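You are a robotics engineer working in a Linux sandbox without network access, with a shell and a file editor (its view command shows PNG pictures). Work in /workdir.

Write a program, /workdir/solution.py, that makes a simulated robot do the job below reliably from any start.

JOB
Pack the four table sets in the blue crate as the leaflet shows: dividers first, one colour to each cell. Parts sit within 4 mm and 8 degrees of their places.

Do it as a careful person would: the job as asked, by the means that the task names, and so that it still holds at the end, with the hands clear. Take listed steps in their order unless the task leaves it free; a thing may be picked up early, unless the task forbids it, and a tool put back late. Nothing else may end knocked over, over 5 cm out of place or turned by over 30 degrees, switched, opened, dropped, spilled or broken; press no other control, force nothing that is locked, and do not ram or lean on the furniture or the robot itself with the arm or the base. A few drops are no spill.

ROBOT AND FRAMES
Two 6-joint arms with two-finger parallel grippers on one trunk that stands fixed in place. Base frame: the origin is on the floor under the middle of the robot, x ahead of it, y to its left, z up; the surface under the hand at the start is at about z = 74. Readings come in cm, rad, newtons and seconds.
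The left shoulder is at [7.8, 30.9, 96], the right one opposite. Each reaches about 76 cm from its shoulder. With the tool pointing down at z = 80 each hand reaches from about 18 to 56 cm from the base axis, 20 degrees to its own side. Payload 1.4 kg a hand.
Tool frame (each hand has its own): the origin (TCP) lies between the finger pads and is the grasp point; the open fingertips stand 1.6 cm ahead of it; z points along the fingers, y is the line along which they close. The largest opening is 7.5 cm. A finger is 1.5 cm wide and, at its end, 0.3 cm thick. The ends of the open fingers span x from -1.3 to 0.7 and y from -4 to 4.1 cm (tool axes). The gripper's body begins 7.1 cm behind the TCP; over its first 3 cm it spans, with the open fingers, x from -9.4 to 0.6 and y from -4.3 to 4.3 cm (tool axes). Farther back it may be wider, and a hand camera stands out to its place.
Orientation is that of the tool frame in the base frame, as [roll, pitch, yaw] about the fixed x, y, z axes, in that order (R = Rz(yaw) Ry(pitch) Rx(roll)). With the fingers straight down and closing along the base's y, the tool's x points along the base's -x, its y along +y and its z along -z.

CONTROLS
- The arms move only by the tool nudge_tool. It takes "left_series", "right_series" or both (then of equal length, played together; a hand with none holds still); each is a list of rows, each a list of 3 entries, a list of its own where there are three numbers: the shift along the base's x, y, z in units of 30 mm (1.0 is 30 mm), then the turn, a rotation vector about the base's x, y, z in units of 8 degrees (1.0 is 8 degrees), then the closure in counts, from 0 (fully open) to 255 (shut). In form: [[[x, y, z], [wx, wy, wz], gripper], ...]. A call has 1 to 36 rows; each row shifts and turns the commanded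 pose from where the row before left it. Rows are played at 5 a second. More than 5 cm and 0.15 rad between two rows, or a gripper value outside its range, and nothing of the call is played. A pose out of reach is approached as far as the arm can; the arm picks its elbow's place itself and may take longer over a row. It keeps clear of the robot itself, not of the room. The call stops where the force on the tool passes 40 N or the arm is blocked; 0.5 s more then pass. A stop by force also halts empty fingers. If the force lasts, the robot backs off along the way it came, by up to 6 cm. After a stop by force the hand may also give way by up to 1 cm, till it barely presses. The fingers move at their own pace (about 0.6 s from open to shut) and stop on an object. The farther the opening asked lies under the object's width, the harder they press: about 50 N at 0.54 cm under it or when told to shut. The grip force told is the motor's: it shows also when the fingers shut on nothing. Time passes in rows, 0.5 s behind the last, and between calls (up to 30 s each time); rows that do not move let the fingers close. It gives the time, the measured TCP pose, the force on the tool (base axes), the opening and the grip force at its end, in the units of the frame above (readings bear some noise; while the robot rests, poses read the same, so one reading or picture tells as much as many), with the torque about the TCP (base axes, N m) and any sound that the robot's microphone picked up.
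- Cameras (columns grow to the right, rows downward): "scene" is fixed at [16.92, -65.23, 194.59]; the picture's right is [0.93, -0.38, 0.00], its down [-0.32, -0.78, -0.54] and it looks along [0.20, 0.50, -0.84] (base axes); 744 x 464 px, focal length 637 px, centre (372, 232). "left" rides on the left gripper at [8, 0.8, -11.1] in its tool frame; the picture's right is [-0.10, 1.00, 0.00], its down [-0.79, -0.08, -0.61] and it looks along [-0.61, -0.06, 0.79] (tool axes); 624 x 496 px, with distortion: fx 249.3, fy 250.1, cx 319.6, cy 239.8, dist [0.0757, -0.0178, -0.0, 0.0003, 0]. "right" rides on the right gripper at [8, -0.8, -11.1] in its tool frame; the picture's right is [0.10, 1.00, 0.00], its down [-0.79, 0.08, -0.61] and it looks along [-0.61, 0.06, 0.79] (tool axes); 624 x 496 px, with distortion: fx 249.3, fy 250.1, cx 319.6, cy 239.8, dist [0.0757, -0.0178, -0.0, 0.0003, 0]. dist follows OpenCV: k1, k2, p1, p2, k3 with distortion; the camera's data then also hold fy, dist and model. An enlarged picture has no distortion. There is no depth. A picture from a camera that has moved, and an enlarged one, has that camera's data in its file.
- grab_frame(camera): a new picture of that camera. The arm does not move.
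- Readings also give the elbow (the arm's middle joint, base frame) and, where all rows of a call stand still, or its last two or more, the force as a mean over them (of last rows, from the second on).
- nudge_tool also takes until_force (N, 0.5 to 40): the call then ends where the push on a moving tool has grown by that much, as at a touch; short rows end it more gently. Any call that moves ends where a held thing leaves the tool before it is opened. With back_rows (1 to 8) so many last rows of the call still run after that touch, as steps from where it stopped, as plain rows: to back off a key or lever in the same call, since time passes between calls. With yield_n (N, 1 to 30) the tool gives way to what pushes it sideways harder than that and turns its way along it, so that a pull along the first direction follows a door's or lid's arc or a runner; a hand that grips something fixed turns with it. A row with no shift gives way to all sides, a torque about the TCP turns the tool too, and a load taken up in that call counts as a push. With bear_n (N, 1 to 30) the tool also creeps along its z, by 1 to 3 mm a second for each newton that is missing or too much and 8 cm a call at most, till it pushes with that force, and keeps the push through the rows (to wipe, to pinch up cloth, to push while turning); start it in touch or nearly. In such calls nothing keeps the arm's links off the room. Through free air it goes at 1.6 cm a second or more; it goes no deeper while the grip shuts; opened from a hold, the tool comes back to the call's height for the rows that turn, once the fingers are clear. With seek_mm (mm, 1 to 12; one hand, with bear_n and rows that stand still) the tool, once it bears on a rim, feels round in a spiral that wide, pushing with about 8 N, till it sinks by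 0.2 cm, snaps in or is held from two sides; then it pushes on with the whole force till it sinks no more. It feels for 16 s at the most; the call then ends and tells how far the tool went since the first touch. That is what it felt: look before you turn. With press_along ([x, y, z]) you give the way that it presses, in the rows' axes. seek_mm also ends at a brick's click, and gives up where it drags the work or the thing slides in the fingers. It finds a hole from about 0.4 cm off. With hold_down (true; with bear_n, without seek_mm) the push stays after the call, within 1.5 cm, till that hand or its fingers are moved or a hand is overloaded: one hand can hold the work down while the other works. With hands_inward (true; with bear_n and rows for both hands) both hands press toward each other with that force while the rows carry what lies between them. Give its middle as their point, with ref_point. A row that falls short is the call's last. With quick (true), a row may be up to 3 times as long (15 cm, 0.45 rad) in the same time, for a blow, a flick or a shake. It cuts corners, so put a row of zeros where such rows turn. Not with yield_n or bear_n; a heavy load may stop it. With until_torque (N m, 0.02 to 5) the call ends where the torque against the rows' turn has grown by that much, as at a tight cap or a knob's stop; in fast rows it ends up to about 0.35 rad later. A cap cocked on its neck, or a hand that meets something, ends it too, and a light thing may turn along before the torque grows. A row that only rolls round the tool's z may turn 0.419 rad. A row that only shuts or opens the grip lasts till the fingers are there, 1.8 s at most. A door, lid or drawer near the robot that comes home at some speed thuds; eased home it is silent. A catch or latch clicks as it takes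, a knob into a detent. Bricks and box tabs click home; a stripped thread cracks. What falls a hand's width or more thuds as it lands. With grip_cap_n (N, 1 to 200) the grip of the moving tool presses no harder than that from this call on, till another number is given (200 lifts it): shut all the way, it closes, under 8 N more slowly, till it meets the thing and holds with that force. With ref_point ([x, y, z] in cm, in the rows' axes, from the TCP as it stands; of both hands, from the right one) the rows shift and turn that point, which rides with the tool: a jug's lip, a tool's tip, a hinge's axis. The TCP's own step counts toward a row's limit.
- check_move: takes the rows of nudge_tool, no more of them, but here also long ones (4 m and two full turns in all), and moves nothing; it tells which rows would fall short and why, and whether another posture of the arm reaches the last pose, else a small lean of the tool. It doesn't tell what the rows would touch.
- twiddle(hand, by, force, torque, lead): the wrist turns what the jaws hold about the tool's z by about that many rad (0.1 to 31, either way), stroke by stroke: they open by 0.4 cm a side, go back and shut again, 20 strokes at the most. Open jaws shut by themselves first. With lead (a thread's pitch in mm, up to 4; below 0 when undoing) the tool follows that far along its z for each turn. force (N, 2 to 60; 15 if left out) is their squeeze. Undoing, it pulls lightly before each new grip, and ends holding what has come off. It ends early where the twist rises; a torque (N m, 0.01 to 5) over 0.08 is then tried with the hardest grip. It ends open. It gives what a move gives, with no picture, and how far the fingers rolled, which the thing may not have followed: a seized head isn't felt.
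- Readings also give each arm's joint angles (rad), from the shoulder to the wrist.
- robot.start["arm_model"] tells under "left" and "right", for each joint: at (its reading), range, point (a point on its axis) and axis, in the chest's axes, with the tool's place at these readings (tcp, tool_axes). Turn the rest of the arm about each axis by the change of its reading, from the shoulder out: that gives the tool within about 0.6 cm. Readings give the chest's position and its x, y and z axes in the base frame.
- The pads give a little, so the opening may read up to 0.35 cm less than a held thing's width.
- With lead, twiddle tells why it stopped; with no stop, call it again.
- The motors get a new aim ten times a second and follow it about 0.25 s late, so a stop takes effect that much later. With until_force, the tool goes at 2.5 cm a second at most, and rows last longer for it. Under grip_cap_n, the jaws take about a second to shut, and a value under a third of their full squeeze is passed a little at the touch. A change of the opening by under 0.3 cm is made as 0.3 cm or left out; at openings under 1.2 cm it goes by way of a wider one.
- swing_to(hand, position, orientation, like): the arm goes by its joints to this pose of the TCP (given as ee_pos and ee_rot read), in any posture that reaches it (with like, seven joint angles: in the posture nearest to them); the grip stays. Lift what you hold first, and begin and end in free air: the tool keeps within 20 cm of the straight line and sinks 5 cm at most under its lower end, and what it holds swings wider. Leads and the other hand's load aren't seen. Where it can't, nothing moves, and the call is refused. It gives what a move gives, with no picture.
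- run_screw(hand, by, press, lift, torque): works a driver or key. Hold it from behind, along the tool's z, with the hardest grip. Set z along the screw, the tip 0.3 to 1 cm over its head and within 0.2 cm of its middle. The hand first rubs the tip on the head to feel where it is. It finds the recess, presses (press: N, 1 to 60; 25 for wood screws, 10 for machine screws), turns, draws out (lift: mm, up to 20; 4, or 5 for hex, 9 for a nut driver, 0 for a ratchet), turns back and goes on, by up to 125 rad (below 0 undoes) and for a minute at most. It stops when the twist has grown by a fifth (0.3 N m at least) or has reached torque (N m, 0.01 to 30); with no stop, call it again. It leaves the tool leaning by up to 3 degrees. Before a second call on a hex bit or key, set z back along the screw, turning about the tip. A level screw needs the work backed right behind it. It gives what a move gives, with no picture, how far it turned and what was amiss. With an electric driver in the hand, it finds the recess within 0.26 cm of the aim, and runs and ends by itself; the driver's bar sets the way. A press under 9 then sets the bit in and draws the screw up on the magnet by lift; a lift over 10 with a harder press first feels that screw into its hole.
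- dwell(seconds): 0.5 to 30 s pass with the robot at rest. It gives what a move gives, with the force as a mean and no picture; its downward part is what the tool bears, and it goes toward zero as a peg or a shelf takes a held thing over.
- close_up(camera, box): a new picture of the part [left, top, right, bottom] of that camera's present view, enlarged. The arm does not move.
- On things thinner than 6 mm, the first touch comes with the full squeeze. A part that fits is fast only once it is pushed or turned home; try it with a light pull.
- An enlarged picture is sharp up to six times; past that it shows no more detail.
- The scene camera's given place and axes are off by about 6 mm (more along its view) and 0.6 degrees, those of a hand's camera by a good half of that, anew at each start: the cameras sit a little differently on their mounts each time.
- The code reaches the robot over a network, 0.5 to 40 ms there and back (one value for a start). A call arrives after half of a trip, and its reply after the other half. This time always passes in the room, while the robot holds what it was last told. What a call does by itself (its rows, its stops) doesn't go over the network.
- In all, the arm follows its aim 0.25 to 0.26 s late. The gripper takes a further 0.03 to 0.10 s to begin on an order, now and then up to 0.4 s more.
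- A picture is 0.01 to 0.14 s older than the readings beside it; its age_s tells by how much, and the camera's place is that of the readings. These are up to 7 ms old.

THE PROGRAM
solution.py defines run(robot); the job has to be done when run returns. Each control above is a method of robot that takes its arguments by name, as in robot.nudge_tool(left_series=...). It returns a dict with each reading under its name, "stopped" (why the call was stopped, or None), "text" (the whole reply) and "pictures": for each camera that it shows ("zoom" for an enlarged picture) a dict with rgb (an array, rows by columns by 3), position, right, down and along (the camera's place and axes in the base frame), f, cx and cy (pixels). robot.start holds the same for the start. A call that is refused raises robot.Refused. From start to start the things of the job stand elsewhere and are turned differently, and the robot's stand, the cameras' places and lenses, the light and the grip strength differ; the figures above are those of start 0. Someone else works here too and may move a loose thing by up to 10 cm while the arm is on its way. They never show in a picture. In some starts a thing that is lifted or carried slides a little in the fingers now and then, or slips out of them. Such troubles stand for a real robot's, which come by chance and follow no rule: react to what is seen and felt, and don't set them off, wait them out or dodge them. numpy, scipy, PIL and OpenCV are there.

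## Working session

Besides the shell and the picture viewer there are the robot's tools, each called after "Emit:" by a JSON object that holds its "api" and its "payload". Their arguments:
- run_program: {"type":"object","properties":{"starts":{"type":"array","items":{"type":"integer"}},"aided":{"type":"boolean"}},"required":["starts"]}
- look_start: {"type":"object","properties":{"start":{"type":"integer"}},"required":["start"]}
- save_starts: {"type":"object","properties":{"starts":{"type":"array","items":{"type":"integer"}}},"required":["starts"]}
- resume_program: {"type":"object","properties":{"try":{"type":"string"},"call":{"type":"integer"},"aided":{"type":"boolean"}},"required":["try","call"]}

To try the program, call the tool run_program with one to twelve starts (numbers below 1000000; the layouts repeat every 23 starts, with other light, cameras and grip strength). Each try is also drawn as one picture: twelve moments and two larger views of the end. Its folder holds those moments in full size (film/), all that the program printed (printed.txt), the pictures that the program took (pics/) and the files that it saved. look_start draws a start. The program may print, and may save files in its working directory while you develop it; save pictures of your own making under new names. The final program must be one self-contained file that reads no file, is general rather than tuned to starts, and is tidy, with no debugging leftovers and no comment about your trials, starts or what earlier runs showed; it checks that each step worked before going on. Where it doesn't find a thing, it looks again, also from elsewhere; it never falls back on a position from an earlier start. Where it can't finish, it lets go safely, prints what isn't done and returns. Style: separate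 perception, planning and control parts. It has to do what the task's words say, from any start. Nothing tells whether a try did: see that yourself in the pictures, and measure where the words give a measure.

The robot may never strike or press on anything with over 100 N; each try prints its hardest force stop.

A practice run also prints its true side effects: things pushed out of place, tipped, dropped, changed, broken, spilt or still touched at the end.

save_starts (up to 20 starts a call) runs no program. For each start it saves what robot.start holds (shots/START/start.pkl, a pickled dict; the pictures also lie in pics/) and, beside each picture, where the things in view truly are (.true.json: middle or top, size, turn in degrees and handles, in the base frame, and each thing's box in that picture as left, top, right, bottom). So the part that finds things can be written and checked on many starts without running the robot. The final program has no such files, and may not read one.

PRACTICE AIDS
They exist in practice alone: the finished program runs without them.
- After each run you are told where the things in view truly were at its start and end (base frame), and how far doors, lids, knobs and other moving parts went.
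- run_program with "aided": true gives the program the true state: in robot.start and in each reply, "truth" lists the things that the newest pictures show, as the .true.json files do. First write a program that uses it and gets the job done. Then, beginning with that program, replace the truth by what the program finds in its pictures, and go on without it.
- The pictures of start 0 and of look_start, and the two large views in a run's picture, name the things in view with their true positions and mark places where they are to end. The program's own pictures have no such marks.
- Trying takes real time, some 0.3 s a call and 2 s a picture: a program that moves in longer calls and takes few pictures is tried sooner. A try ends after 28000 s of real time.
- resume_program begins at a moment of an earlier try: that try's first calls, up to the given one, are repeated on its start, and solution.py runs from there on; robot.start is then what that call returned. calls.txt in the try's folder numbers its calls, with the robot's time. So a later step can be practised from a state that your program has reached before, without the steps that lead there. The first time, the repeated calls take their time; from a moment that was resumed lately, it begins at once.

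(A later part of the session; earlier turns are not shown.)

```bash
cd /workdir && cat src/e_planning.py
```

```text
# ======================================================================================================
# PLANNING
# ======================================================================================================

LIFT, CRUISING_Z = 6.5, TABLE_Z + 17.5
CLIP_PLAY = 10 * DEG
CUP_CREEP = 0.06  # how far a cup shifts along the pads as it touches down and is let go
FINGERS_DOWN = turn('y', math.pi)
FINGER_APEX, FINGER_WEDGE = np.array([FINGER_FRONT, 0, 2.73]), 41.4 * DEG

# ------------------------------------------------------------------------------------------------------
# The leaflet: where each part belongs, in the crate's axes
# ------------------------------------------------------------------------------------------------------

ALLOWED_DISTANCE, ALLOWED_ANGLE = 0.4, 8 * DEG
ORDER = 'divider', 'dish', 'bowl', 'cup', 'spoon'
CELL_COLOURS = {(1, 1): 'green', (1, -1): 'white', (-1, 1): 'white', (-1, -1): 'green'}
FOOT_HEIGHTS = {'dish': Crate.FLOOR, 'bowl': Crate.FLOOR + 0.5, 'cup': Crate.FLOOR + 1.3}


class Place(Frame):
    def __init__(self, crate, kind, colour, local):
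        super().__init__(local, crate)
        self.kind, self.colour, self.attempts = kind, colour, 0


def leaflet_steps(crate):
    """The places to be filled, step by step."""
    steps = [[Place(crate, 'divider', 'yellow', shift(z=Crate.FLOOR) @ turn('z', 90 * DEG))],
             [Place(crate, 'divider', 'red', shift(z=Crate.FLOOR))]]
    for kind, height in FOOT_HEIGHTS.items():
        steps.append([Place(crate, kind, colour, shift(x * Crate.CELL, y * Crate.CELL, height))
                      for (x, y), colour in CELL_COLOURS.items()])
    steps.append([Place(crate, 'spoon', colour,
                        shift(x * Crate.POCKET, y * Crate.POCKET, Crate.FLOOR) @ turn('z', math.atan2(y, x)))
                  for (x, y), colour in CELL_COLOURS.items()])
    return steps


def symmetries(thing):
    """The turns about its z that leave a thing looking the same."""
    count = 24 if thing.round else 2 if thing.kind == 'divider' else 1
    return [turn('z', 2 * math.pi * k / count) for k in range(count)]


def stack_at(world, place):
    """The vessels that stand at a place, from the top down."""
    return [vessel for kind in reversed(FOOT_HEIGHTS) for vessel in world.of_kind(kind)
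            if not vessel.holder and ground_distance(vessel, place) < 3]


def stagger(world, thing, place):
    """How far the vessel that is to carry a thing in a place stands off it sideways, in the place's axes."""
    return next((apply(inverse(place.pose), vessel.pose[:3, 3]) * (1, 1, 0) for vessel in stack_at(world, place)
                 if ORDER.index(vessel.kind) < ORDER.index(thing.kind)), np.zeros(3))


def misfit(thing, pose):
    """How far a thing is off a pose, as a share of what the job allows."""
    offset = inverse(pose) @ thing.pose
    distance = np.linalg.norm(apply(offset, thing.shape.middle) - thing.shape.middle)
    angle = min(np.linalg.norm(rotation_vector(offset @ spin)) for spin in symmetries(thing))
    return max(distance / ALLOWED_DISTANCE, (tilt_of(offset) if thing.round else angle) / ALLOWED_ANGLE)


# ------------------------------------------------------------------------------------------------------
# Grasps
# ------------------------------------------------------------------------------------------------------

# The tool's pose in a part's axes as the fingers close and once they have squared the part; from how far they come;
# the gap that they come and leave with; how much less than the best the grasp is liked for taking the part and for
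# setting it down; how the part stands in its place when it is let go; from which of its sides the fingers come; and
# whether their tips touch what it lies on.
Grasp = namedtuple('Grasp', 'closing holding standoff entry_gap exit_gap take_cost set_cost release side flat',
                   defaults=[np.eye(4), Z, False])
FLIPS = np.eye(4), turn('z', math.pi)


def degrees(*values):
    return np.array(values) * DEG


def pinch(depth, tilt):
    """The tool reaching down over an edge that runs along x, tilted along the edge toward its camera."""
    apex_depth = depth + 1.33 * math.cos(tilt - 24 * DEG)
    sideways = apex_depth * (math.tan(tilt) + math.tan(tilt - FINGER_WEDGE)) / 2
    return shift(sideways, 0, -apex_depth) @ FINGERS_DOWN @ turn('y', -tilt) @ shift(*-FINGER_APEX)


def tilt_cost(tilt):
    return ((tilt - 8 * DEG) / (30 * DEG)) ** 2


def flat_grasps(middles, across, normal, width, tilts):
    """Grasps from edge to edge by the very fingertips, for a part that lies flat."""
    for middle, side, flip, tilt in itertools.product(middles, (normal, -normal), FLIPS, tilts):
        face = shift(*middle)
        face[:3, :3] = np.column_stack([np.cross(across, side), across, side])
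        pose = face @ shift(z=-0.5) @ flip @ FINGERS_DOWN @ turn('y', -tilt) @ shift(z=-1.5)
        yield Grasp(pose, pose, 4, width + 1.7, width + 1.7, 2, 12, side=-pose[:3, 2], flat=True)


def divider_grasps():
    """Pinches of the top edge. Where the arm can't stand upright, the fingers close on the strip at a lean."""
    for offset, tilt, lean in itertools.product((2.5, -2.5, -5, -7.5, -10), degrees(8, 22, 35, 45),
                                                degrees(*np.arange(-25, 26, 2.5))):
        depth = 1.9 if abs(lean) < 12 * DEG else 1.4
        closing = (shift(offset, 0, 4.2 - depth) @ turn('x', lean) @ shift(0, depth * math.sin(lean) / 2, depth)
                   @ pinch(depth, tilt))
        yield Grasp(closing, shift(offset, 0, 4.2) @ pinch(depth, tilt), 4, 2.2 + abs(lean), 1.8,
                    tilt_cost(tilt) / 3 + (offset / 15) ** 2 + (lean / (6 * DEG)) ** 2,
                    1.5 * tilt_cost(tilt) + (offset / 7) ** 2)
    yield from flat_grasps([(x, 0, 2.1) for x in (-4, 4, -8, 8)], Z, Y, 4.2, degrees(4, 20))


def spoon_grasps():
    """Pinches of the head, between its hollow and its back or from edge to edge."""
    for tilt, flip in itertools.product(degrees(-10, 5, 20, 33, 43, 52, 62), FLIPS):
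        reach = flip @ FINGERS_DOWN @ turn('y', -tilt)
        pose = shift(0.39, 0, 10.2) @ turn('y', 2.6 * DEG) @ turn('z', 90 * DEG) @ reach @ shift(0.9, 0, 0.9)
        yield Grasp(pose, pose, 6.5, 4.0, 3.6, 0, tilt_cost(tilt))
        pose = shift(-0.1, 0, 10.2) @ reach @ shift(0.7, 0, 0)
        yield Grasp(pose, pose, 5.5, 6.8, 6.4, 1.8, tilt_cost(tilt))
    yield from flat_grasps([6.1 * Z, 2.5 * Z], Y, X, 1.1, degrees(-32, -26, 5, 23, 29))


def cup_grasps(shape):
    """Grasps across the rim. With the most slanted ones, a cup that lies on its side can be stood up."""
    for tilt in degrees(0, 12, 24, 35, 44, 50, 55):
        pose = shift(z=shape.rim_z) @ pinch(1.3, tilt)
        yield Grasp(pose, pose, 4, FULL_GAP, 6.8, tilt_cost(tilt) / 2, tilt_cost(tilt) ** 2, shift(-CUP_CREEP))
    for tilt in degrees(-100, -80, -62, -54, -47, 44, 51, 65, 85, 105, 120):
        pose = shift(z=shape.rim_z - 0.3) @ FINGERS_DOWN @ turn('y', -tilt) @ shift(0.7, 0, 0)
        yield Grasp(pose, pose, 4, FULL_GAP, 6.8, 2, 12, side=-pose[:3, 2])


def wall_grasps(shape, flare, depth, raises):
    """Pinches of a flared wall. The fingers may need their side of the vessel raised to have room in a cell."""
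    rim, foot = shift(0, shape.rim_radius, shape.rim_z), shift(y=-shape.wall[0, 0])
    for tilt, flip, upright, raised in itertools.product(degrees(5, 20, 32), FLIPS, (0, 0.4, 0.8), raises):
        closing, holding = (rim @ turn('x', -share * flare) @ flip @ pinch(depth, tilt) for share in (1 - upright, 1))
        yield Grasp(closing, holding, 4, 1.9, 2.3 if raised else 1.5, upright + upright ** 2,
                    tilt_cost(tilt) + (raised - raises[0]) / (10 * DEG), foot @ turn('x', raised) @ inverse(foot))


GRASPS = {'divider': list(divider_grasps()), 'spoon': list(spoon_grasps()), 'cup': list(cup_grasps(SHAPES['cup'])),
          'bowl': list(wall_grasps(SHAPES['bowl'], 14 * DEG, 1.7, degrees(0))),
          'dish': list(wall_grasps(SHAPES['dish'], 33 * DEG, 1.1, degrees(15, 22)))}


# ------------------------------------------------------------------------------------------------------
# Free space
# ------------------------------------------------------------------------------------------------------

class Obstacles:
    """Points to keep clear of, above the table."""

    def __init__(self, bodies, clouds=()):
        self.points = np.concatenate([apply(pose, shape.cloud) for pose, shape in bodies] + list(clouds))
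        self.tree = KDTree(self.points)

    def clearance(self, bodies, limit=2.0, floor=TRAY_Z):
        """The least distance of (pose, shape) pairs from everything, up to a limit."""
        for pose, shape in bodies:
            limit = min(limit, (shape.corners @ pose[2, :3]).min() + pose[2, 3] - floor)
            near = self.tree.query_ball_point(apply(pose, shape.middle), shape.radius + max(limit, 0))
            if near and limit > 0:
                points = apply(inverse(pose), self.points[near])
                limit = min(solid.distance(points, limit) for solid in shape.solids)
        return limit

    def arm_clearance(self, hand, q, gap, load=None, limit=2.0):
        """The clearance of an arm, also from its own base, and of the thing that it holds."""
        bodies = hand.bodies(q, gap)
        if load is not None:
            bodies.insert(0, (bodies[2][0] @ load.local, load.shape))
        corners = np.concatenate([apply(pose, shape.corners) for pose, shape in bodies[:-3]]) - arm_base(hand.name)
        return self.clearance(bodies, min(limit, np.hypot(corners[:, 0], corners[:, 1]).min() - 10))


def surroundings_of(world, ignored=(), arms=()):
    """The things, the robot's shelf, the leaflet that leans back behind the crate, and some arms as they stand."""
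    clouds = [box(np.arange(SHELF[0][1], 12, -1), np.arange(*SHELF[1]), np.linspace(*SHELF[2], 5))]
    if world.crate in world.things:
        y, z = np.meshgrid(np.arange(-24, 24.1), np.arange(36.0))
        foot = world.crate.pose[0, 3] + Crate.HALF + 1
        foot = min(foot + 4, max([foot] + [apply(thing.pose, thing.shape.corners)[:, 0].max()
                                           for thing in world.things if not thing.holder]))
        clouds.append(np.stack([foot + 0.3 * z, world.crate.pose[1, 3] + y, TABLE_Z + z], axis=2).reshape(-1, 3))
    return Obstacles([(thing.pose, thing.shape) for thing in world.things if thing not in ignored]
                     + [body for hand in arms for body in hand.bodies(hand.reading, hand.gap)], clouds)


def plan_path(hand, surroundings, goal, gap, load=None):
    """Joint readings that lead to a goal, arching up and drawing in no more than it takes to keep clear."""
    start = hand.reading
    shares = np.linspace(0, 1, 3 + int(max(abs(goal - start) * (50, 45, 35, 25, 18, 16)) / 1.5))
    wanted = 0.9 * min(surroundings.arm_clearance(hand, q, gap, load) for q in (start, goal))
    wanted = wanted + (1.8 - wanted) * ramp(np.minimum(shares, 1 - shares) * len(shares), 1, 5)
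    arch = np.sin(ramp(np.minimum(shares, 1 - shares), 0, 0.25) * math.pi / 2)
    best = -math.inf, None
    for rise, fold in ((0, 0), (0.06, 0), (0.12, 0), (0.2, 0), (0.08, 0.3), (0.12, -0.3), (0.2, 0.3), (0.35, 0),
                       (0.35, -0.3), (0.35, 0.4), (0.2, 0.7), (0.5, 0.7)):
        detour = np.array([0, -rise - fold / 2, fold, rise - fold / 2, 0, 0])
        path = np.clip(start + shares[:, None] * (goal - start) + arch[:, None] * detour, JOINT_LOW, JOINT_HIGH)
        spare = 0.0
        for q, distance in zip(path[1:-1], wanted[1:-1]):
            spare = min(spare, surroundings.arm_clearance(hand, q, gap, load) - distance)
            if spare <= best[0]:
                break
        if spare > best[0]:
            best = spare, path
        if spare >= 0:
            break
    return best[1]


# ------------------------------------------------------------------------------------------------------
# Routes: from where a part is to where it belongs
# ------------------------------------------------------------------------------------------------------

# A grasp as one hand applies it, with the tool's pose in the room. Without a pose, the hand just keeps the part.
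Hold = namedtuple('Hold', 'cost hand grasp tool', defaults=[None] * 3)
# The holds with which a part is taken and then set down at a stop. With different hands, it is handed over.
Route = namedtuple('Route', 'cost take put stop', defaults=[None] * 3)
# A handover: the pose of the giver's tool in the room, that of the taker's on the part, and the taker's next hold.
Meeting = namedtuple('Meeting', 'giving taking put')
NO_HOLD, NO_ROUTE = Hold(math.inf), Route(math.inf)
REGRIP_COST = 2.0
MEETING_POSES = [shift(37, 0, CRUISING_Z) @ turn('z', yaw) @ turn('x', lean)
                 for yaw in degrees(*range(0, 360, 18)) for lean in degrees(0, -20, 20, -45, 45, -70, 70)]


def ground_distance(one, other):
    return np.linalg.norm((one.pose - other.pose)[:2, 3])


def unoccupied(frames, things, distance):
    taken = [thing.middle[:2] for thing in things if not thing.holder]
    return [frame for frame in frames if all(math.dist(spot, frame.pose[:2, 3]) > distance for spot in taken)]


def by_cost(options):
    return sorted((option for option in options if option[0] < math.inf), key=lambda option: option[0])


def way_out(tool, grasp=None):
    """The direction in which fingers leave: as near to their grasp's side, or to straight up, as their pads allow."""
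    return tool[:3, :3] @ unit((grasp.side @ grasp.closing[:3, :3] if grasp else tool[2, :3]) * (1, 0, 1))


def way_up(thing, tool):
    """The direction in which a part is drawn from its place."""
    return way_out(tool) if thing.kind == 'divider' and thing.upright else Z


def eased(thing, tool):
    """Where a tool goes before it draws a part out. A divider that leans too far jams in its clips, so the hand
    first swings upright about its wrist, and the tray slides along a little."""
    lean = math.asin(tool[2, 1]) if thing.kind == 'divider' and thing.upright else 0.0
    swing = (lean - np.clip(lean, -CLIP_PLAY, CLIP_PLAY)) * unit(np.cross(Z, tool[:3, 1]))
    wrist = shift(*(tool @ TOOL_TO_WRIST)[:3, 3])
    swung = wrist @ from_twist([0, 0, 0, *swing]) @ inverse(wrist) @ tool
    return moved(swung, (tool - swung)[2, 3] * Z)


def beds(thing, spots):
    """The ways of laying a fallen part on some spots, with the same side up."""
    attitude = max(ATTITUDES[thing.kind], key=lambda attitude: attitude[2, 0] * thing.pose[2, 0] - abs(attitude[2, 2]))
    x, y, _ = apply(attitude, thing.shape.middle)
    lying = shift(-x, -y, -apply(attitude, thing.shape.corners)[:, 2].min()) @ attitude
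    return [Frame(spot.local @ turn('z', yaw) @ lying, spot.parent)
            for spot in sorted(spots, key=lambda spot: spot.pose[0, 3]) if ground_distance(spot, thing) < 35
            for yaw in degrees(*range(0, 360, 45))]


def landing(world, thing):
    """The nearest pose of the tool at which a held thing just touches down on a free patch, or None."""
    hand, surroundings = thing.holder, surroundings_of(world, [thing], [world.other(thing.holder)])
    drop = TRAY_Z - min(apply(pose, shape.corners)[:, 2].min()
                        for pose, shape in hand.head(hand.pose, FULL_GAP) + [(thing.pose, thing.shape)])
    for x, y in sorted(itertools.product(range(-39, 40, 3), repeat=2), key=np.linalg.norm):
        tool = moved(hand.pose, (x, y, drop))
        if posture_cost(hand, tool, [LIFT * Z]) < math.inf and all(
                surroundings.arm_clearance(hand, hand.reading_for(moved(tool, rise * Z)), FULL_GAP, thing) > 0.5
                for rise in (1, 3, 5)):
            return tool
    return None


def posture_cost(hand, tool, approaches):
    """How awkward a tool pose and the ways to it are; infinite if impossible. A straight arm can't be aimed well."""
    room, elbow = 1.0, math.pi
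    for approach in (0 * Z, *approaches):
        q = hand.reading_for(moved(tool, approach))
        room, elbow = min(room, joint_room(q)), min(elbow, q[2])
        if room < 0.035:
            return math.inf
    return 1.5 * ramp(room, 0.3, 0.035) ** 2 + 10 * ramp(elbow, 0.95, 0.4) ** 2


class Router:
    """Plans how one thing gets from where it is to a goal."""

    def __init__(self, world, thing):
        self.hands, self.thing, self.spins = list(world.hands.values()), thing, symmetries(thing)
        self.surroundings, self.mishaps = surroundings_of(world, [thing]), world.mishaps
        self.grasps = sorted(GRASPS[thing.kind], key=lambda grasp: grasp.take_cost + grasp.set_cost)
        self.holds = {}

    def best_route(self, goal, rests=(), spots=()):
        """The first leg toward a goal. A part that has fallen awkwardly is first laid down anew on a free spot."""
        best = self.route_from(self.thing, goal, rests)
        if self.thing.kind == 'divider':
            return self.from_hand_to_hand(goal, best)
        for bed in beds(self.thing, spots) if not self.thing.upright else ():
            if best.cost > 12:
                first = self.direct(self.thing, bed, 0, Route(min(best.cost, 50) - 3 * REGRIP_COST))
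                cost = first.cost + self.route_from(bed, goal, rests).cost if first.take else math.inf
                if cost + REGRIP_COST < best.cost:
                    best = first._replace(cost=cost)
        return best

    def route_from(self, start, goal, rests):
        """The route to a goal, or to one of some rests if it pays to get a new grasp there."""
        best = self.direct(start, goal)
        for rest in rests if best.cost > 2 * REGRIP_COST else ():
            limit = min(best.cost, 50) - REGRIP_COST
            first = self.direct(start, rest, 0.1, Route(limit))
            second = self.direct(rest, goal, 1.0, Route(limit - first.cost))
            if second.take:
                best = first._replace(cost=first.cost + second.cost + REGRIP_COST)
        return best

    def to_any(self, spots):
        """The easiest route to one of some spots."""
        return functools.reduce(lambda best, spot: self.direct(self.thing, spot, 0.1, best), spots, NO_ROUTE)

    def direct(self, start, goal, care=1.0, best=NO_ROUTE):
        """The best route with one grasp, if it beats the best so far; care tells how much accuracy matters."""
        for grasp, hand in itertools.product(self.grasps, self.hands):
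            if grasp.take_cost + care * grasp.set_cost < best.cost:
                take = self.taking(hand, grasp, start)
                if take.cost + care * grasp.set_cost < best.cost:
                    put = self.setting(hand, grasp, goal, care)
                    if take.cost + put.cost < best.cost:
                        best = Route(take.cost + put.cost, take, put, goal)
        return best

    def from_hand_to_hand(self, goal, best):
        """The best route with a handover, if it beats the best so far."""
        for giver, taker in itertools.permutations(self.hands):
            takes = by_cost(self.taking(giver, grasp, self.thing) for grasp in self.grasps
                            if grasp.take_cost + REGRIP_COST < best.cost)
            puts = self.receivable(taker, goal) if takes else []
            for take in takes:
                meeting = self.meeting(giver, take.grasp,
                                       [put for put in puts if take.cost + put.cost + REGRIP_COST < best.cost])
                if meeting:
                    best = Route(take.cost + meeting.put.cost + REGRIP_COST, take, meeting.put, goal)
        return best

    def taking(self, hand, grasp, start):
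        if start is self.thing and start.holder:
            held = hand is start.holder and grasp is start.grasp
            return Hold(grasp.take_cost, hand, grasp, hand.pose) if held else NO_HOLD
        return self.hold_at(start, hand, grasp, True, grasp.take_cost)

    def setting(self, hand, grasp, goal, care=1.0):
        return self.hold_at(goal, hand, grasp, False, care * grasp.set_cost)

    def hold_at(self, frame, hand, grasp, taking, grasp_cost):
        key = frame, hand, id(grasp), taking
        if key not in self.holds:
            pose = frame.slack_pose if frame is self.thing else frame.pose
            grip, gap = (grasp.closing, grasp.entry_gap) if taking else (grasp.release @ grasp.holding, grasp.exit_gap)
            self.holds[key] = self.best_hold(hand, grasp, [pose @ spin @ grip for spin in self.spins], gap)
        return self.holds[key]._replace(cost=self.holds[key].cost + grasp_cost)

    def best_hold(self, hand, grasp, tools, gap):
        """The best of several tool poses, by posture and by clearance."""
        best, clear = NO_HOLD, self.surroundings.clearance
        ways = [(LIFT * way_up(self.thing, tool), grasp.standoff * way_out(tool, grasp)) for tool in tools]
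        for cost, tool in by_cost((posture_cost(hand, tool, way), tool) for tool, way in zip(tools, ways)):
            if cost >= best.cost:
                break
            bodies = hand.bodies(hand.reading_for(tool), gap)
            floor = TABLE_Z - 1.5 if grasp.flat else TRAY_Z
            clearance = min(clear(bodies[:2], 1.0, floor), clear(bodies[2:]) / 2 - 0.15)
            repeats = sum(np.linalg.norm(twist_between(tool, mishap) * (1, 1, 1, 4, 4, 4)) < 2
                          for mishap in self.mishaps)
            cost += 3 * ramp(clearance, 0.8, 0.0) ** 2 + 1.5 * repeats
            if clearance > 0.02 and cost < best.cost:
                best = Hold(cost, hand, grasp, tool)
        return best

    def receivable(self, taker, goal):
        """The holds that suit a thing which the other hand holds fast. For one that has fallen, any will do."""
        grasps = [grasp for grasp in self.grasps if not grasp.flat and np.allclose(grasp.closing, grasp.holding)]
        fallen = self.thing.grasp.flat if self.thing.holder else not self.thing.upright
        return by_cost([self.setting(taker, grasp, goal) for grasp in grasps]
                       + [Hold(10 + grasp.set_cost, taker, grasp) for grasp in grasps if fallen])

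    def meeting(self, giver, grasp, puts):
        """The handover from a giver's grasp for the first of some holds that allows one."""
        holding = inverse(self.thing.local) if self.thing.holder else grasp.holding
        given = Obstacles(giver.head(holding, grasp.exit_gap))
        for put, spin in itertools.product(puts, self.spins):
            taking = spin @ put.grasp.holding
            if given.clearance(put.hand.head(taking, put.grasp.entry_gap), 4.0, -math.inf) < 3.5:
                continue
            grips = (giver, grasp, holding), (put.hand, put.grasp, taking)
            for _, pose in by_cost((self.meeting_cost(pose, grips), pose) for pose in MEETING_POSES):
                one, other = (hand.bodies(hand.reading_for(pose @ grip), 2.0) for hand, _, grip in grips)
                if min(Obstacles(one).clearance(other, 4.0), self.surroundings.clearance(one + other, 4.0)) > 3:
                    return Meeting(pose @ holding, taking, put)
        return None

    @staticmethod
    def meeting_cost(pose, grips):
        cost = 0.3 * tilt_of(pose)
        for hand, grasp, grip in grips:
            if cost < math.inf:
                cost += posture_cost(hand, pose @ grip, [LIFT * way_out(pose @ grip, grasp)])
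        return cost


Errand = namedtuple('Errand', 'thing place route')


def share_out(world, things, places, rests, spots):
    """Shares like things out among their places. One that is at a place already stays there."""
    costs, errands = np.zeros((len(things), len(places))), {}
    for (i, thing), (j, place) in itertools.product(enumerate(things), enumerate(places)):
        errands[i, j] = Errand(thing, place, Router(world, thing).best_route(place, rests, spots))
        costs[i, j] = min(30, errands[i, j].route.cost) - 20 * (ground_distance(thing, place) < 4)
    return [errands[pair] for pair in zip(*linear_sum_assignment(costs))]


def most_urgent(errands):
    """The errand for a thing held, fallen or misplaced, or else the hardest whose place no other needs as a rest."""
    def urgency(errand):
        needed = any(ground_distance(other.route.stop, errand.place) < 4 for other in errands if other is not errand)
        astray = errand.thing.in_crate or not errand.thing.upright
        return bool(errand.thing.holder), astray, not needed, -errand.place.attempts, errand.route.cost

    return max(errands, key=urgency, default=None)


# ------------------------------------------------------------------------------------------------------
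# Postures to look from
# ------------------------------------------------------------------------------------------------------

# The line of sight that passes clear of the fingers, as the z axis of a frame on the tool.
SIGHT = shift(8.0, 0, -11.1) @ turn('y', -14 * DEG)


def folded(outward):
    return np.array([-outward * DEG, -0.25, 1.95, 0.95, math.pi / 2, 0])


# The cameras that scan the table while nothing on it is known, with how far the left and the right arm turn outward.
LOOKOUTS = (('scene', 60, 60), ('scene', 10, 85), ('scene', 85, 10), ('left', -20, 20), ('left', 0, 20),
            ('left', -45, 20), ('right', 25, -40), ('left', 25, 20), ('right', 20, -10))


@functools.cache
def high_postures(name):
    """A stock of postures high above the table, each with the frame of its line of sight."""
    postures = RANDOM.uniform((-1.3, -0.5, 0.7, 0.3, 0.5, -1.8), (1.1, 0.9, 2.3, 1.33, 2.65, 1.8), (25000, 6))
    tools = np.array([tool_at(name, q) for q in postures])
    high = tools[:, 2, 3] > CRUISING_Z
    return postures[high], tools[high] @ SIGHT


def sight_postures(hand, target, distances, aside):
    """Readings at which a hand's camera has a target at most an angle aside, each with the camera's place."""
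    postures, eyes = high_postures(hand.name)
    seen = np.einsum('nji,nj->ni', eyes[:, :3, :3], target - eyes[:, :3, 3])
    facing = (abs(unit(seen)[:, :2]) < np.sin([5 * DEG, aside])).all(axis=1)
    facing &= (distances[0] < seen[:, 2]) & (seen[:, 2] < distances[1])
    return [(q - hand.excess(q), eye[:3, 3]) for q, eye in zip(postures[facing], eyes[facing])]


def viewpoint(hand, surroundings, target, used):
    """A posture from which a hand's camera sees a target: steeply, and unlike the used ones."""
    def cost(option):
        q, eye = option
        novelty = min([np.linalg.norm((q - other) * (1.5, 1, 1, 1, 1, 0.5)) for other in used] + [1.0])
        return (0.4 / (novelty + 0.01) - 2.5 * unit(eye - target)[2] + ramp(np.linalg.norm(eye - target), 42, 58)
                + 0.1 * np.linalg.norm(q - hand.reading))

    options = sorted(sight_postures(hand, target, (29, 58), 14 * DEG), key=cost)
    return next((q for q, _ in options if surroundings.arm_clearance(hand, q, FULL_GAP, limit=4) > 3.5), None)


def watching_posture(world, hand, worker, postures, target):
    """A posture from which a hand watches a target, clear of the other arm on its way through some postures.

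    It should look across the worker's own line of sight, past the worker, and not block the scene camera's view."""
    way = [q for start, end in zip([worker.reading] + postures, postures) for q in np.linspace(start, end, 5)]
    busy = Obstacles([body for q in way for body in worker.bodies(q, FULL_GAP)[2:]])
    surroundings = surroundings_of(world)
    probes, across = target + np.vstack([0 * Z, 3.5 * circle(6)]), tool_at(worker.name, postures[-1])[:3, 1]

    def hidden(eye, arm, q):
        return behind(probes - eye, triangles_from(shift(*eye), arm.bodies(q, FULL_GAP)[2:]), 0).mean()

    def view_cost(q, eye):
        sight = unit(eye - target)
        return (np.linalg.norm(eye - target) / 50 - sight[2] + ramp(abs(sight @ across), 0.45, 0)
                + 2 * hidden(eye, worker, postures[-1]) + 0.15 * np.linalg.norm(q - hand.reading)
                + 0.4 * (q is not hand.reading))

    options = sight_postures(hand, target, (36, 65), 25 * DEG)
    if (abs(unit(apply(inverse(hand.pose @ SIGHT), target)) - Z) < (0.2, 0.55, 0.2)).all():
        options.append((hand.reading, (hand.pose @ SIGHT)[:3, 3]))
    best = math.inf, folded(70)
    for cost, q in sorted(((view_cost(*option), option[0]) for option in options), key=lambda option: option[0]):
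        if cost < best[0] and surroundings.arm_clearance(hand, q, FULL_GAP, limit=4) > 3:
            room = busy.clearance(hand.bodies(q, FULL_GAP), 13)
            cost += ramp(room, 13, 7) + 0.7 * hidden(world.cameras['scene'].pose[:3, 3], hand, q)
            if room > 7 and cost < best[0]:
                best = cost, q
    return best[1]
```

```bash
cd /workdir && cat src/g_task.py
```

```text
# ======================================================================================================
# TASK
# ======================================================================================================

class Scout:
    """Takes the arms through free air, and keeps the world up to date with what their cameras see."""

    def __init__(self, world, rig):
        self.world, self.rig = world, rig
        self.used = {name: [] for name in HANDS}
        self.clues, self.crate_known = [], False

    def travel(self, hand, q, gap=FULL_GAP):
        """Takes an arm to joint readings; empty fingers take a gap on the way."""
        load = self.world.load_of(hand)
        if not load:
            self.rig.set_gap(hand, gap)
        surroundings = surroundings_of(self.world, [load], [self.world.other(hand)])
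        self.rig.fly(hand, plan_path(hand, surroundings, q, hand.gap if load else max(gap, hand.gap), load))

    def park(self, hand, outward=60):
        if np.linalg.norm(hand.reading - folded(outward)) > 0.1:
            self.travel(hand, folded(outward))

    def make_room(self, worker, tools, target):
        """Has the other arm stand clear of a worker's way through some tool poses, with its camera on a target."""
        watcher = self.world.other(worker)
        q = watching_posture(self.world, watcher, worker, [worker.reading_for(tool) for tool in tools], target)
        if q is not watcher.reading:
            self.travel(watcher, q)

    def look(self, cameras, subject=None, target=None, radius=17.0):
        """Takes pictures and updates all that they show. Gives them, and whether the subject was found."""
        world = self.world
        views = [self.rig.picture(camera, subject.middle if subject else target, radius) for camera in cameras]
        if world.observe(views, world.crate) is False:
            matched, shown = world.agreement(views, world.crate)
            if matched < 0.45 * (shown - 20):
                self.crate_known = False
                raise Setback('the crate is not where it was')
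        for thing, view in itertools.product(world.things, views):
            if thing not in (subject, world.crate):
                world.take_in(view, thing)
        for view in views if subject else ():
            world.reconsider(view, subject)
        return views, subject and world.observe(views, subject)

    def confirm(self, thing, *camera_sets):
        """Gives the first pictures that show a thing. If none does and no hand has it, it counts as lost."""
        for cameras in camera_sets:
            views, seen = self.look(cameras, thing)
            if seen and not self.world.miscoloured(views, thing):
                return views
        if not thing.holder:
            self.lose(thing)
        raise Setback(f'the {thing} is not where it was')

    def lose(self, thing):
        self.clues.insert(0, thing.middle)
        self.world.things.remove(thing)
        self.world.shake(thing.middle)

    def find_crate(self):
        for camera, *turns in LOOKOUTS:
            for outward, name in sorted(zip(turns, HANDS), reverse=True):
                self.park(self.world.hands[name], outward)
            self.crate_known = any(self.world.discover_crate(self.rig.picture(camera, pose[:3, 3], 22))
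                                   for pose in self.world.crate_candidates(self.rig.picture(camera))[:2])
            if self.crate_known:
                return
        raise Setback('the crate was not found')

    def scan(self, name, spots):
        """Views of spots on the table, each from a new posture of a hand, and one by the scene camera.

        Each comes with its camera's pose relative to the crate, which outlasts later corrections."""
        world, hand, records = self.world, self.world.hands[name], []
        self.park(world.other(hand))
        for spot in spots:
            q = viewpoint(hand, surroundings_of(world), spot, self.used[name])
            if q is not None:
                self.used[name].append(q)
                self.travel(hand, q)
                view, = self.look([name])[0]
                world.see_jaws(view)
                records.append((view, inverse(world.crate.pose) @ view.pose))
        view, = self.look(['scene'], target=np.mean(spots, axis=0) + 3 * Z, radius=20)[0]
        return records + [(view, inverse(world.crate.pose) @ view.pose)]

    def discover(self, records, wanted, centre=None):
        for view, local in records:
            view.pose = self.world.crate.pose @ local
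        self.world.discover([view for view, _ in records], wanted, centre)

    def calibrate(self, name):
        """Learns an arm's errors from views of the crate."""
        crate = self.world.crate
        self.scan(name, [crate.pose[:3, 3]] * 3)
        matched, shown = self.world.agreement([self.rig.picture(name)], crate)
        if matched < 0.75 * max(shown, 50):
            raise Setback(f'the {name} camera does not show the crate where it should be')

    def survey(self, wanted):
        """Calibrates the arms and finds the parts beside the crate."""
        crate, records = self.world.crate, []
        for name, side in SIDE.items():
            self.calibrate(name)
            records += self.scan(name, crate.pose[:3, 3] + SURVEY_SPOTS * (1, side, 1))
        self.discover(records, wanted)

    def search(self, wanted):
        """Looks for missing parts: where they were last seen, near their like, and then all over the table."""
        world = self.world
        clues = self.clues[:world.missing(wanted).total()]
        centres = clues + [clue + 13 * offset for clue in clues for offset in circle(3)]
        centres += [thing.middle for kind, _ in world.missing(wanted) for thing in world.of_kind(kind)]
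        centres += [world.crate.middle + y * Y for y in (-35, 35, 0)]
        for area in apart(np.array([shift(x, y, TABLE_Z) for x, y, _ in centres]), 12, 8):
            if world.missing(wanted):
                records = self.scan('left' if area[1, 3] > 0 else 'right', apply(area, 4 * circle(3)))
                self.discover(records, wanted, area[:3, 3] if clues else None)

    def look_over(self):
        """Sees whether the table sets have stayed where they were put."""
        world, target = self.world, self.world.crate.middle + 4 * Z
        for hand in world.hands.values():
            self.make_room(hand, [hand.pose], target)
        views, _ = self.look(CAMERAS, target=target, radius=20)
        for kind in ('spoon', 'cup', 'bowl', 'dish'):
            for thing in world.of_kind(kind):
                world.observe(views, thing)


SURVEY_SPOTS = np.array([(0, 20, 0), (6, 32, 0), (-8, 38, 0), (0, 44, 0)])
CAMERAS = ('scene',) + HANDS


class Handler:
    """Takes parts and sets them down."""

    def __init__(self, world, rig, scout):
        self.world, self.rig, self.scout = world, rig, scout
        self.vacated = []

    def pick(self, thing, hold):
        """Takes a thing from where it stands, or from the other hand."""
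        hand, grasp, rig, giver = hold.hand, hold.grasp, self.rig, thing.holder
        reach, way = inverse(thing.slack_pose) @ hold.tool, way_out(hold.tool, grasp)

        def tool_as_seen():
            if np.linalg.norm(rotation_vector(inverse(hold.tool) @ thing.slack_pose @ reach)) > 30 * DEG:
                raise Setback(f'the {thing} is turned otherwise than it seemed')
            return thing.slack_pose @ reach

        if thing.kind == 'spoon':
            self.scout.look(['scene'], thing)
        rig.get_in_step(hand)
        self.scout.travel(hand, hand.reading_for(moved(hold.tool, grasp.standoff * way)), grasp.entry_gap)
        self.scout.confirm(thing, HANDS if giver else [hand.name], CAMERAS)
        tool = tool_as_seen()
        rig.line(hand, moved(tool, (grasp.standoff - 1) * way), moved(tool, 0.4 * way))
        rig.expect(hand, hand.reading_for(tool), 1.3)
        self.scout.look([hand.name] + ['scene'] * (not thing.round or not thing.upright), thing)
        tool = tool_as_seen()
        rig.aim(hand, [Z], np.eye(4), apply(tool, [Z]), (0.1, 0.1, 0.1))
        rig.lower(hand, Z, apply(tool, Z)[2], 0.12)
        if (sag := tool[2, 3] - hand.pose[2, 3]) > 0.45:
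            rig.hoist(hand, Z, sag - 0.1)
        rig.expect(hand, hand.reading_for(tool), 0.8)
        rig.grip(hand, 0)
        if hand.empty:
            raise Setback(f'the fingers missed the {thing}')
        # The fingers square the thing between them, but leave it as it is along their pads.
        held = from_twist(twist_between(hand.pose, thing.pose @ reach) * (1, 0, 1, 0, 1, 0)) @ inverse(grasp.holding)
        if giver:
            given = thing.grasp
            rig.grip(giver, given.exit_gap)
            self.attach(thing, hold, held)
            rig.withdraw(giver, given)
        else:
            self.draw_out(thing, hold, held)

    def attach(self, thing, hold, held):
        """Believes a thing to be held. An upright cup, gripped across its rim, has hardly moved."""
        share = 0.16 if thing.kind == 'cup' and thing.upright else 1.0
        thing.grasp = hold.grasp
        self.world.put(thing, hold.hand.pose @ held, share * held_spread(thing, held), hold.hand)

    def draw_out(self, thing, hold, held):
        """Lifts a thing off its place. If the arm sags, it has stuck and its tray hangs on it, so it is put back."""
        hand, carrier, stand = hold.hand, thing.parent, thing.slack_pose
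        pocketed = thing.upright and not thing.round
        free = stand @ inverse(held) if pocketed and thing.kind == 'spoon' else eased(thing, hand.pose)
        slide = (free - hand.pose)[:3, 3] * (thing.kind == 'divider')
        self.world.drag(carrier, free[:3, 3], 0.7 * slide, 0.03 if thing.round else 0.2 + 0.3 * np.linalg.norm(slide))
        if thing.upright and not thing.in_crate:
            self.vacated.append((thing.kind, self.world.tracker.leave_behind(thing)))
        self.attach(thing, hold, held)
        if np.linalg.norm(free - hand.pose) > 0.15:
            self.rig.line(hand, free, stride=0.5)
        self.rig.line(hand, lifted := moved(free, LIFT * way_up(thing, free)))
        if pocketed and hand.pose[2, 3] < lifted[2, 3] - 1.2:
            self.rig.line(hand, free, stride=0.7)
            self.let_go(thing, stand, carrier)
            raise Setback(f'the {thing} has stuck')

    def let_go(self, thing, pose, carrier):
        hand = thing.holder
        self.rig.grip(hand, thing.grasp.exit_gap)
        self.world.put(thing, pose, resting_spread(pose, *SETTLING[thing.kind]), carrier)
        if not thing.upright:
            self.world.tracker.restart(thing, loose_spread(thing.shape, 0.3))
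        self.rig.withdraw(hand, thing.grasp)

    def check_hold(self, thing, cameras):
        """Sees how a thing now sits in the fingers. True if the pictures tell it."""
        _, seen = self.scout.look(cameras, thing, radius=13 if thing.kind == 'spoon' else 17)
        if thing.holder.empty and not seen:
            raise Setback(f'the {thing} has left the fingers')
        return seen

    def hand_over(self, thing, goal):
        """Passes a thing to the other hand. Gives the hold with which that one will set it down at a goal."""
        giver, taker = thing.holder, self.world.other(thing.holder)
        self.check_hold(thing, [giver.name, 'scene'])
        router = Router(self.world, thing)
        meeting = router.meeting(giver, thing.grasp, router.receivable(taker, goal))
        if meeting is None:
            raise Setback(f'the {thing} cannot be handed over')
        self.scout.make_room(giver, [meeting.giving], meeting.giving[:3, 3])
        self.scout.travel(giver, giver.reading_for(meeting.giving))
        self.check_hold(thing, HANDS)
        self.pick(thing, meeting.put._replace(tool=thing.pose @ meeting.taking))
        if meeting.put.tool is not None:
            self.scout.make_room(taker, [meeting.put.tool], goal.pose[:3, 3] + 4 * Z)
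        return meeting.put

    def put_down(self, thing, goal, hold):
        hand, grasp, halfway = hold.hand, hold.grasp, shift(*stagger(self.world, thing, goal) / 2)
        seat = min((Frame(halfway @ spin @ grasp.release, goal) for spin in symmetries(thing)),
                   key=lambda seat: np.linalg.norm(twist_between(tool_for(thing, seat.pose), hold.tool)[3:]))
        self.scout.travel(hand, hand.reading_for(tool_for(thing, seat.pose, LIFT)))
        self.scout.make_room(hand, [hold.tool], goal.pose[:3, 3] + 4 * Z)
        self.check_hold(thing, [hand.name] if thing.round else HANDS)
        if thing.round or tilt_of(seat.pose) > 45 * DEG:
            self.set_down(thing, seat)
        elif thing.kind == 'spoon':
            self.insert_spoon(thing, seat)
        else:
            self.insert_divider(thing, seat)
        self.let_go(thing, seat.pose @ inverse(grasp.release), goal.parent)
        views = self.scout.confirm(thing, HANDS, CAMERAS)
        for vessel in stack_at(self.world, goal)[1:]:
            self.world.observe(views, vessel)

    def dip(self, thing, seat, points, targets, tolerances, depth):
        """Aims points of a held thing at targets in a seat's axes, and lowers the first by a depth past its target."""
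        held = apply(thing.local, points)
        self.rig.aim(thing.holder, held, seat.pose, np.array(targets), tolerances)
        self.rig.lower(thing.holder, held[0], apply(seat.pose, targets[0])[2] - depth, 0.2 + 0.2 * depth)

    def insert_divider(self, thing, seat):
        """Dips the near end into its slot, sets it against the wall, and lets the far end down into its own slot.

        An end that has drifted beside its slot is next aimed against that drift."""
        hand, rim = thing.holder, Crate.HEIGHT - Crate.FLOOR
        toward = np.sign(seat.pose[:3, 0] @ (arm_base(hand.name) - seat.pose[:3, 3]))
        ends, depths, drifts = np.array([12.7 * toward * X, -12.7 * toward * X]), np.zeros(2), np.zeros(2)

        def hold_ends_at(near, far, past):
            slanted = seat.pose @ shift(past * toward) @ turn('y', toward * (far - near) / 25.4)
            self.rig.line(hand, tool_for(thing, slanted, (near + far) / 2), stride=0.7)

        def depths_and_misses():
            self.check_hold(thing, CAMERAS)
            x, y, z = apply(inverse(seat.pose) @ thing.pose, ends).T
            return (rim - z) * (abs(x) > 12.1) * (abs(y) < 0.4), np.clip(y, -0.25, 0.25)

        for aside in (0, 0, 0, 0.13, -0.13) * 2:
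            if depths[0] < 0.25:
                hold_ends_at(rim + 0.5, rim + 2.3, -0.2)
                self.check_hold(thing, CAMERAS)
                self.dip(thing, seat, ends, ends + (-0.2 * toward, aside - drifts[0], rim),
                         [(0.12, 0.045, 0.1), (9, 0.12, 99)], 0.8)
                depths, misses = depths_and_misses()
                drifts[0] += 0.6 * (misses[0] - aside)
            if depths[0] >= 0.25:
                hold_ends_at(rim - 1.0, rim + 0.6, 0.1)
                self.check_hold(thing, CAMERAS)
                for height, leeway, depth in ((0.25, 0.1, 0), (0.1, 0.05, 1.0)):
                    targets = ends[::-1] + [(0.1 * toward, aside - drifts[1], rim + height), 2.7 * Z]
                    self.dip(thing, seat, ends[::-1], targets, [(0.15, leeway, 0.1), (9, 0.15, 99)], depth)
                depths, misses = depths_and_misses()
                drifts[1] += 0.6 * (misses[1] - aside)
            if min(depths) >= 0.25:
                hold_ends_at(-0.5, -0.5, 0)
                depths, _ = depths_and_misses()
            if min(depths) > rim - 1.0:
                return
        raise Setback(f'the {thing} does not go into its slots')

    def insert_spoon(self, thing, seat):
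        hand, rim = thing.holder, Crate.POCKET_TOP - Crate.FLOOR
        for x, y in ((0, 0), (0, 0), (0.25, 0), (-0.25, 0), (0, 0.25), (0, -0.25)):
            self.rig.line(hand, tool_for(thing, seat.pose, rim + 0.7))
            self.check_hold(thing, CAMERAS)
            self.dip(thing, seat, [0 * Z], [(x, y, rim)], (0.06, 0.06, 0.1), 0.9)
            if (inverse(seat.pose) @ thing.pose)[2, 3] < rim - 0.45:
                self.rig.line(hand, tool_for(thing, seat.pose, 1.8), tool_for(thing, seat.pose), stride=0.7)
                if self.check_hold(thing, HANDS) and np.linalg.norm((thing.pose - seat.pose)[:2, 3]) < 0.6:
                    return
        raise Setback(f'the {thing} does not go into its pocket')

    def set_down(self, thing, seat):
        self.rig.line(thing.holder, tool_for(thing, seat.pose, 5.5), tool_for(thing, seat.pose, 0.8))
        self.check_hold(thing, CAMERAS)
        for leeway in (0.15, 0.19, math.inf):
            self.dip(thing, seat, [0 * Z], [0 * Z], (0.08, 0.08, 0.1), 0.03)
            if ground_distance(thing, seat) < leeway:
                return
            self.rig.hoist(thing.holder, thing.local[:3, 3], 0.6)

    def set_aside(self, thing):
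        """Gets rid of a held thing that can't be packed."""
        hand = thing.holder
        self.scout.park(self.world.other(hand))
        tool = landing(self.world, thing)
        if tool is None:
            raise Setback(f'there is no room to set the {thing} down')
        self.scout.travel(hand, hand.reading_for(moved(tool, LIFT * Z)))
        self.rig.line(hand, tool)
        self.let_go(thing, thing.pose, self.world.carrier_at(thing.middle))

    def get_clear(self):
        """Takes both hands into free air after a setback, and forgets a thing that has left the fingers."""
        self.rig.call('dwell', seconds=1.0)
        for hand in self.world.hands.values():
            self.rig.get_in_step(hand)
            load = self.world.load_of(hand)
            if not load and hand.grip_force > 10:
                self.rig.grip(hand, min(FULL_GAP, hand.gap + 1.5))
            if hand.pose[2, 3] < CRUISING_Z - 2:
                self.world.mishaps.append(hand.pose)
                self.rig.line(hand, moved(hand.pose, LIFT * (Z if load else way_out(hand.pose))))
            if load and hand.empty and not self.scout.look([hand.name], load)[1]:
                self.scout.lose(load)


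def tool_for(thing, pose, height=0.0):
    """The tool's pose that holds a thing at some height above a pose."""
    return moved(pose @ inverse(thing.local), height * Z)


class Packer:
    """Works through the leaflet until every place is seen to be filled."""
    ATTEMPTS, SETBACKS = 8, 25

    def __init__(self, robot):
        self.world = World(robot.start)
        self.rig = Rig(robot, self.world)
        self.scout = Scout(self.world, self.rig)
        self.handler = Handler(self.world, self.rig, self.scout)
        self.steps, self.latest, self.setbacks = [], None, 0

    @property
    def places(self):
        return [place for step in self.steps for place in step]

    @property
    def wanted(self):
        return Counter((place.kind, place.colour) for place in self.places)

    def attempt(self, action, *arguments):
        """Runs an action. After a setback, says so and gets the hands clear. True if it worked."""
        try:
            action(*arguments)
            return True
        except Setback as setback:
            print(f'Setback: {setback}.')
        self.setbacks += 1
        self.world.unsettle()
        for _ in range(3):
            with contextlib.suppress(Setback):
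                self.handler.get_clear()
                break
        return False

    def sits_well(self, thing, place):
        """A vessel that has just been set down has to leave a margin, and be centred on the one under it too."""
        if place is self.latest and place.attempts < 4 and thing.round:
            stacked = place.pose @ shift(*stagger(self.world, thing, place))
            return max(misfit(thing, place.pose), misfit(thing, stacked)) < 0.65 + 0.07 * place.attempts
        return misfit(thing, place.pose) < 1

    def occupant(self, place):
        return next((thing for thing in self.world.of_kind(place.kind, place.colour)
                     if not thing.holder and self.sits_well(thing, place)), None)

    def open_places(self):
        """The empty places for a part in hand, or else of the first step that has any.

        If the upper divider is home, so is the lower."""
        held = [thing.kind for thing in self.world.loads]
        steps = self.steps[2:] if self.occupant(self.places[1]) else self.steps
        steps = sorted(steps, key=lambda step: step[0].kind not in held)
        return next(filter(None, ([place for place in step if not self.occupant(place)] for step in steps)), [])

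    def unpacked(self, kind, colour=None):
        packed = [self.occupant(place) for place in self.places]
        return [thing for thing in self.world.of_kind(kind, colour) if thing not in packed]

    def choose(self, places):
        """The next errand toward filling some places, or None."""
        kind, errands = places[0].kind, []
        for colour in dict.fromkeys(place.colour for place in places):
            errands += share_out(self.world, self.unpacked(kind, colour),
                                 [place for place in places if place.colour == colour],
                                 self.rests_for(kind), self.free_spots())
        return most_urgent([errand for errand in errands if errand.route.take])

    def free_spots(self):
        """The spots on the trays from which a dish or a bowl has gone."""
        spots = [spot for kind, spot in self.handler.vacated if kind in ('dish', 'bowl')]
        return unoccupied(spots, self.world.things, 10)

    def rests_for(self, kind):
        """The free places where a thing of some kind can stand for a while."""
        places = unoccupied([place for place in self.places if place.kind == kind], self.world.of_kind(kind), 4)
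        if kind == 'spoon':
            return [Frame(place.local @ flip, place.parent) for place in places for flip in FLIPS]
        return {'divider': [], 'dish': self.free_spots()}.get(kind, self.free_spots() + places)

    def carry(self, thing, route):
        _, take, put, stop = route
        self.scout.make_room(take.hand, [hold.tool for hold in (take, put) if hold.hand is take.hand],
                             stop.pose[:3, 3] + 4 * Z)
        if not thing.holder:
            self.handler.pick(thing, take)
        if put.hand is not take.hand:
            put = self.handler.hand_over(thing, stop)
        if put.tool is not None:
            self.handler.put_down(thing, stop, put)

    def uncover(self, place):
        """Moves the vessels of later steps off a place, onto free spots."""
        for vessel in stack_at(self.world, place):
            if ORDER.index(vessel.kind) > ORDER.index(place.kind):
                route = Router(self.world, vessel).to_any(self.free_spots())
                if not route.take:
                    raise Setback(f'the {vessel} is in the way')
                self.carry(vessel, route)

    def fill_one(self, places):
        if not self.scout.crate_known:
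            self.scout.find_crate()
        for place in places:
            self.uncover(place)
        missing = self.world.missing(self.wanted)
        if any(missing[place.kind, place.colour] for place in places):
            self.scout.search(self.wanted)
        thing, self.latest, route = self.choose(places) or (None, places[0], None)
        self.latest.attempts += 1
        if thing is None:
            for doubtful in self.unpacked(places[0].kind):
                if not doubtful.holder:
                    self.scout.lose(doubtful)
            raise Setback(f'no {places[0].colour} {places[0].kind} is within reach')
        self.carry(thing, route)
        if route.stop is not self.latest and (route := Router(self.world, thing).best_route(self.latest)).take:
            self.carry(thing, route)

    def get_bearings(self):
        self.world.forget()
        for name, hand in self.world.hands.items():
            self.world.see_jaws(self.rig.picture(name))
            self.rig.get_in_step(hand)
        self.scout.find_crate()
        self.steps = leaflet_steps(self.world.crate)
        self.scout.survey(self.wanted)
        self.scout.search(self.wanted)

    def stand_back(self):
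        for thing in self.world.loads:
            self.handler.set_aside(thing)
        for hand in sorted(self.world.hands.values(), key=lambda hand: -hand.pose[2, 3]):
            self.scout.park(hand, 20)

    def persist(self, action):
        return any(self.attempt(action) for _ in range(3))

    def fill_all(self):
        """Fills places until a look over the crate shows none empty, or until trying has become hopeless."""
        while (places := self.open_places()) and self.setbacks < self.SETBACKS:
            if max(place.attempts for place in places) >= self.ATTEMPTS:
                break
            self.attempt(self.fill_one, places)
            if not self.open_places():
                self.persist(self.scout.look_over)

    def pack(self):
        if not self.persist(self.get_bearings):
            print('Nothing is packed: the crate was not found.')
            return
        self.fill_all()
        self.persist(self.stand_back)
        left = [f'{place.colour} {place.kind}' for place in self.places if not self.occupant(place)]
        print('Not packed: ' + ', '.join(left) + '.' if left else 'All parts are packed.')


def run(robot):
    Packer(robot).pack()
```

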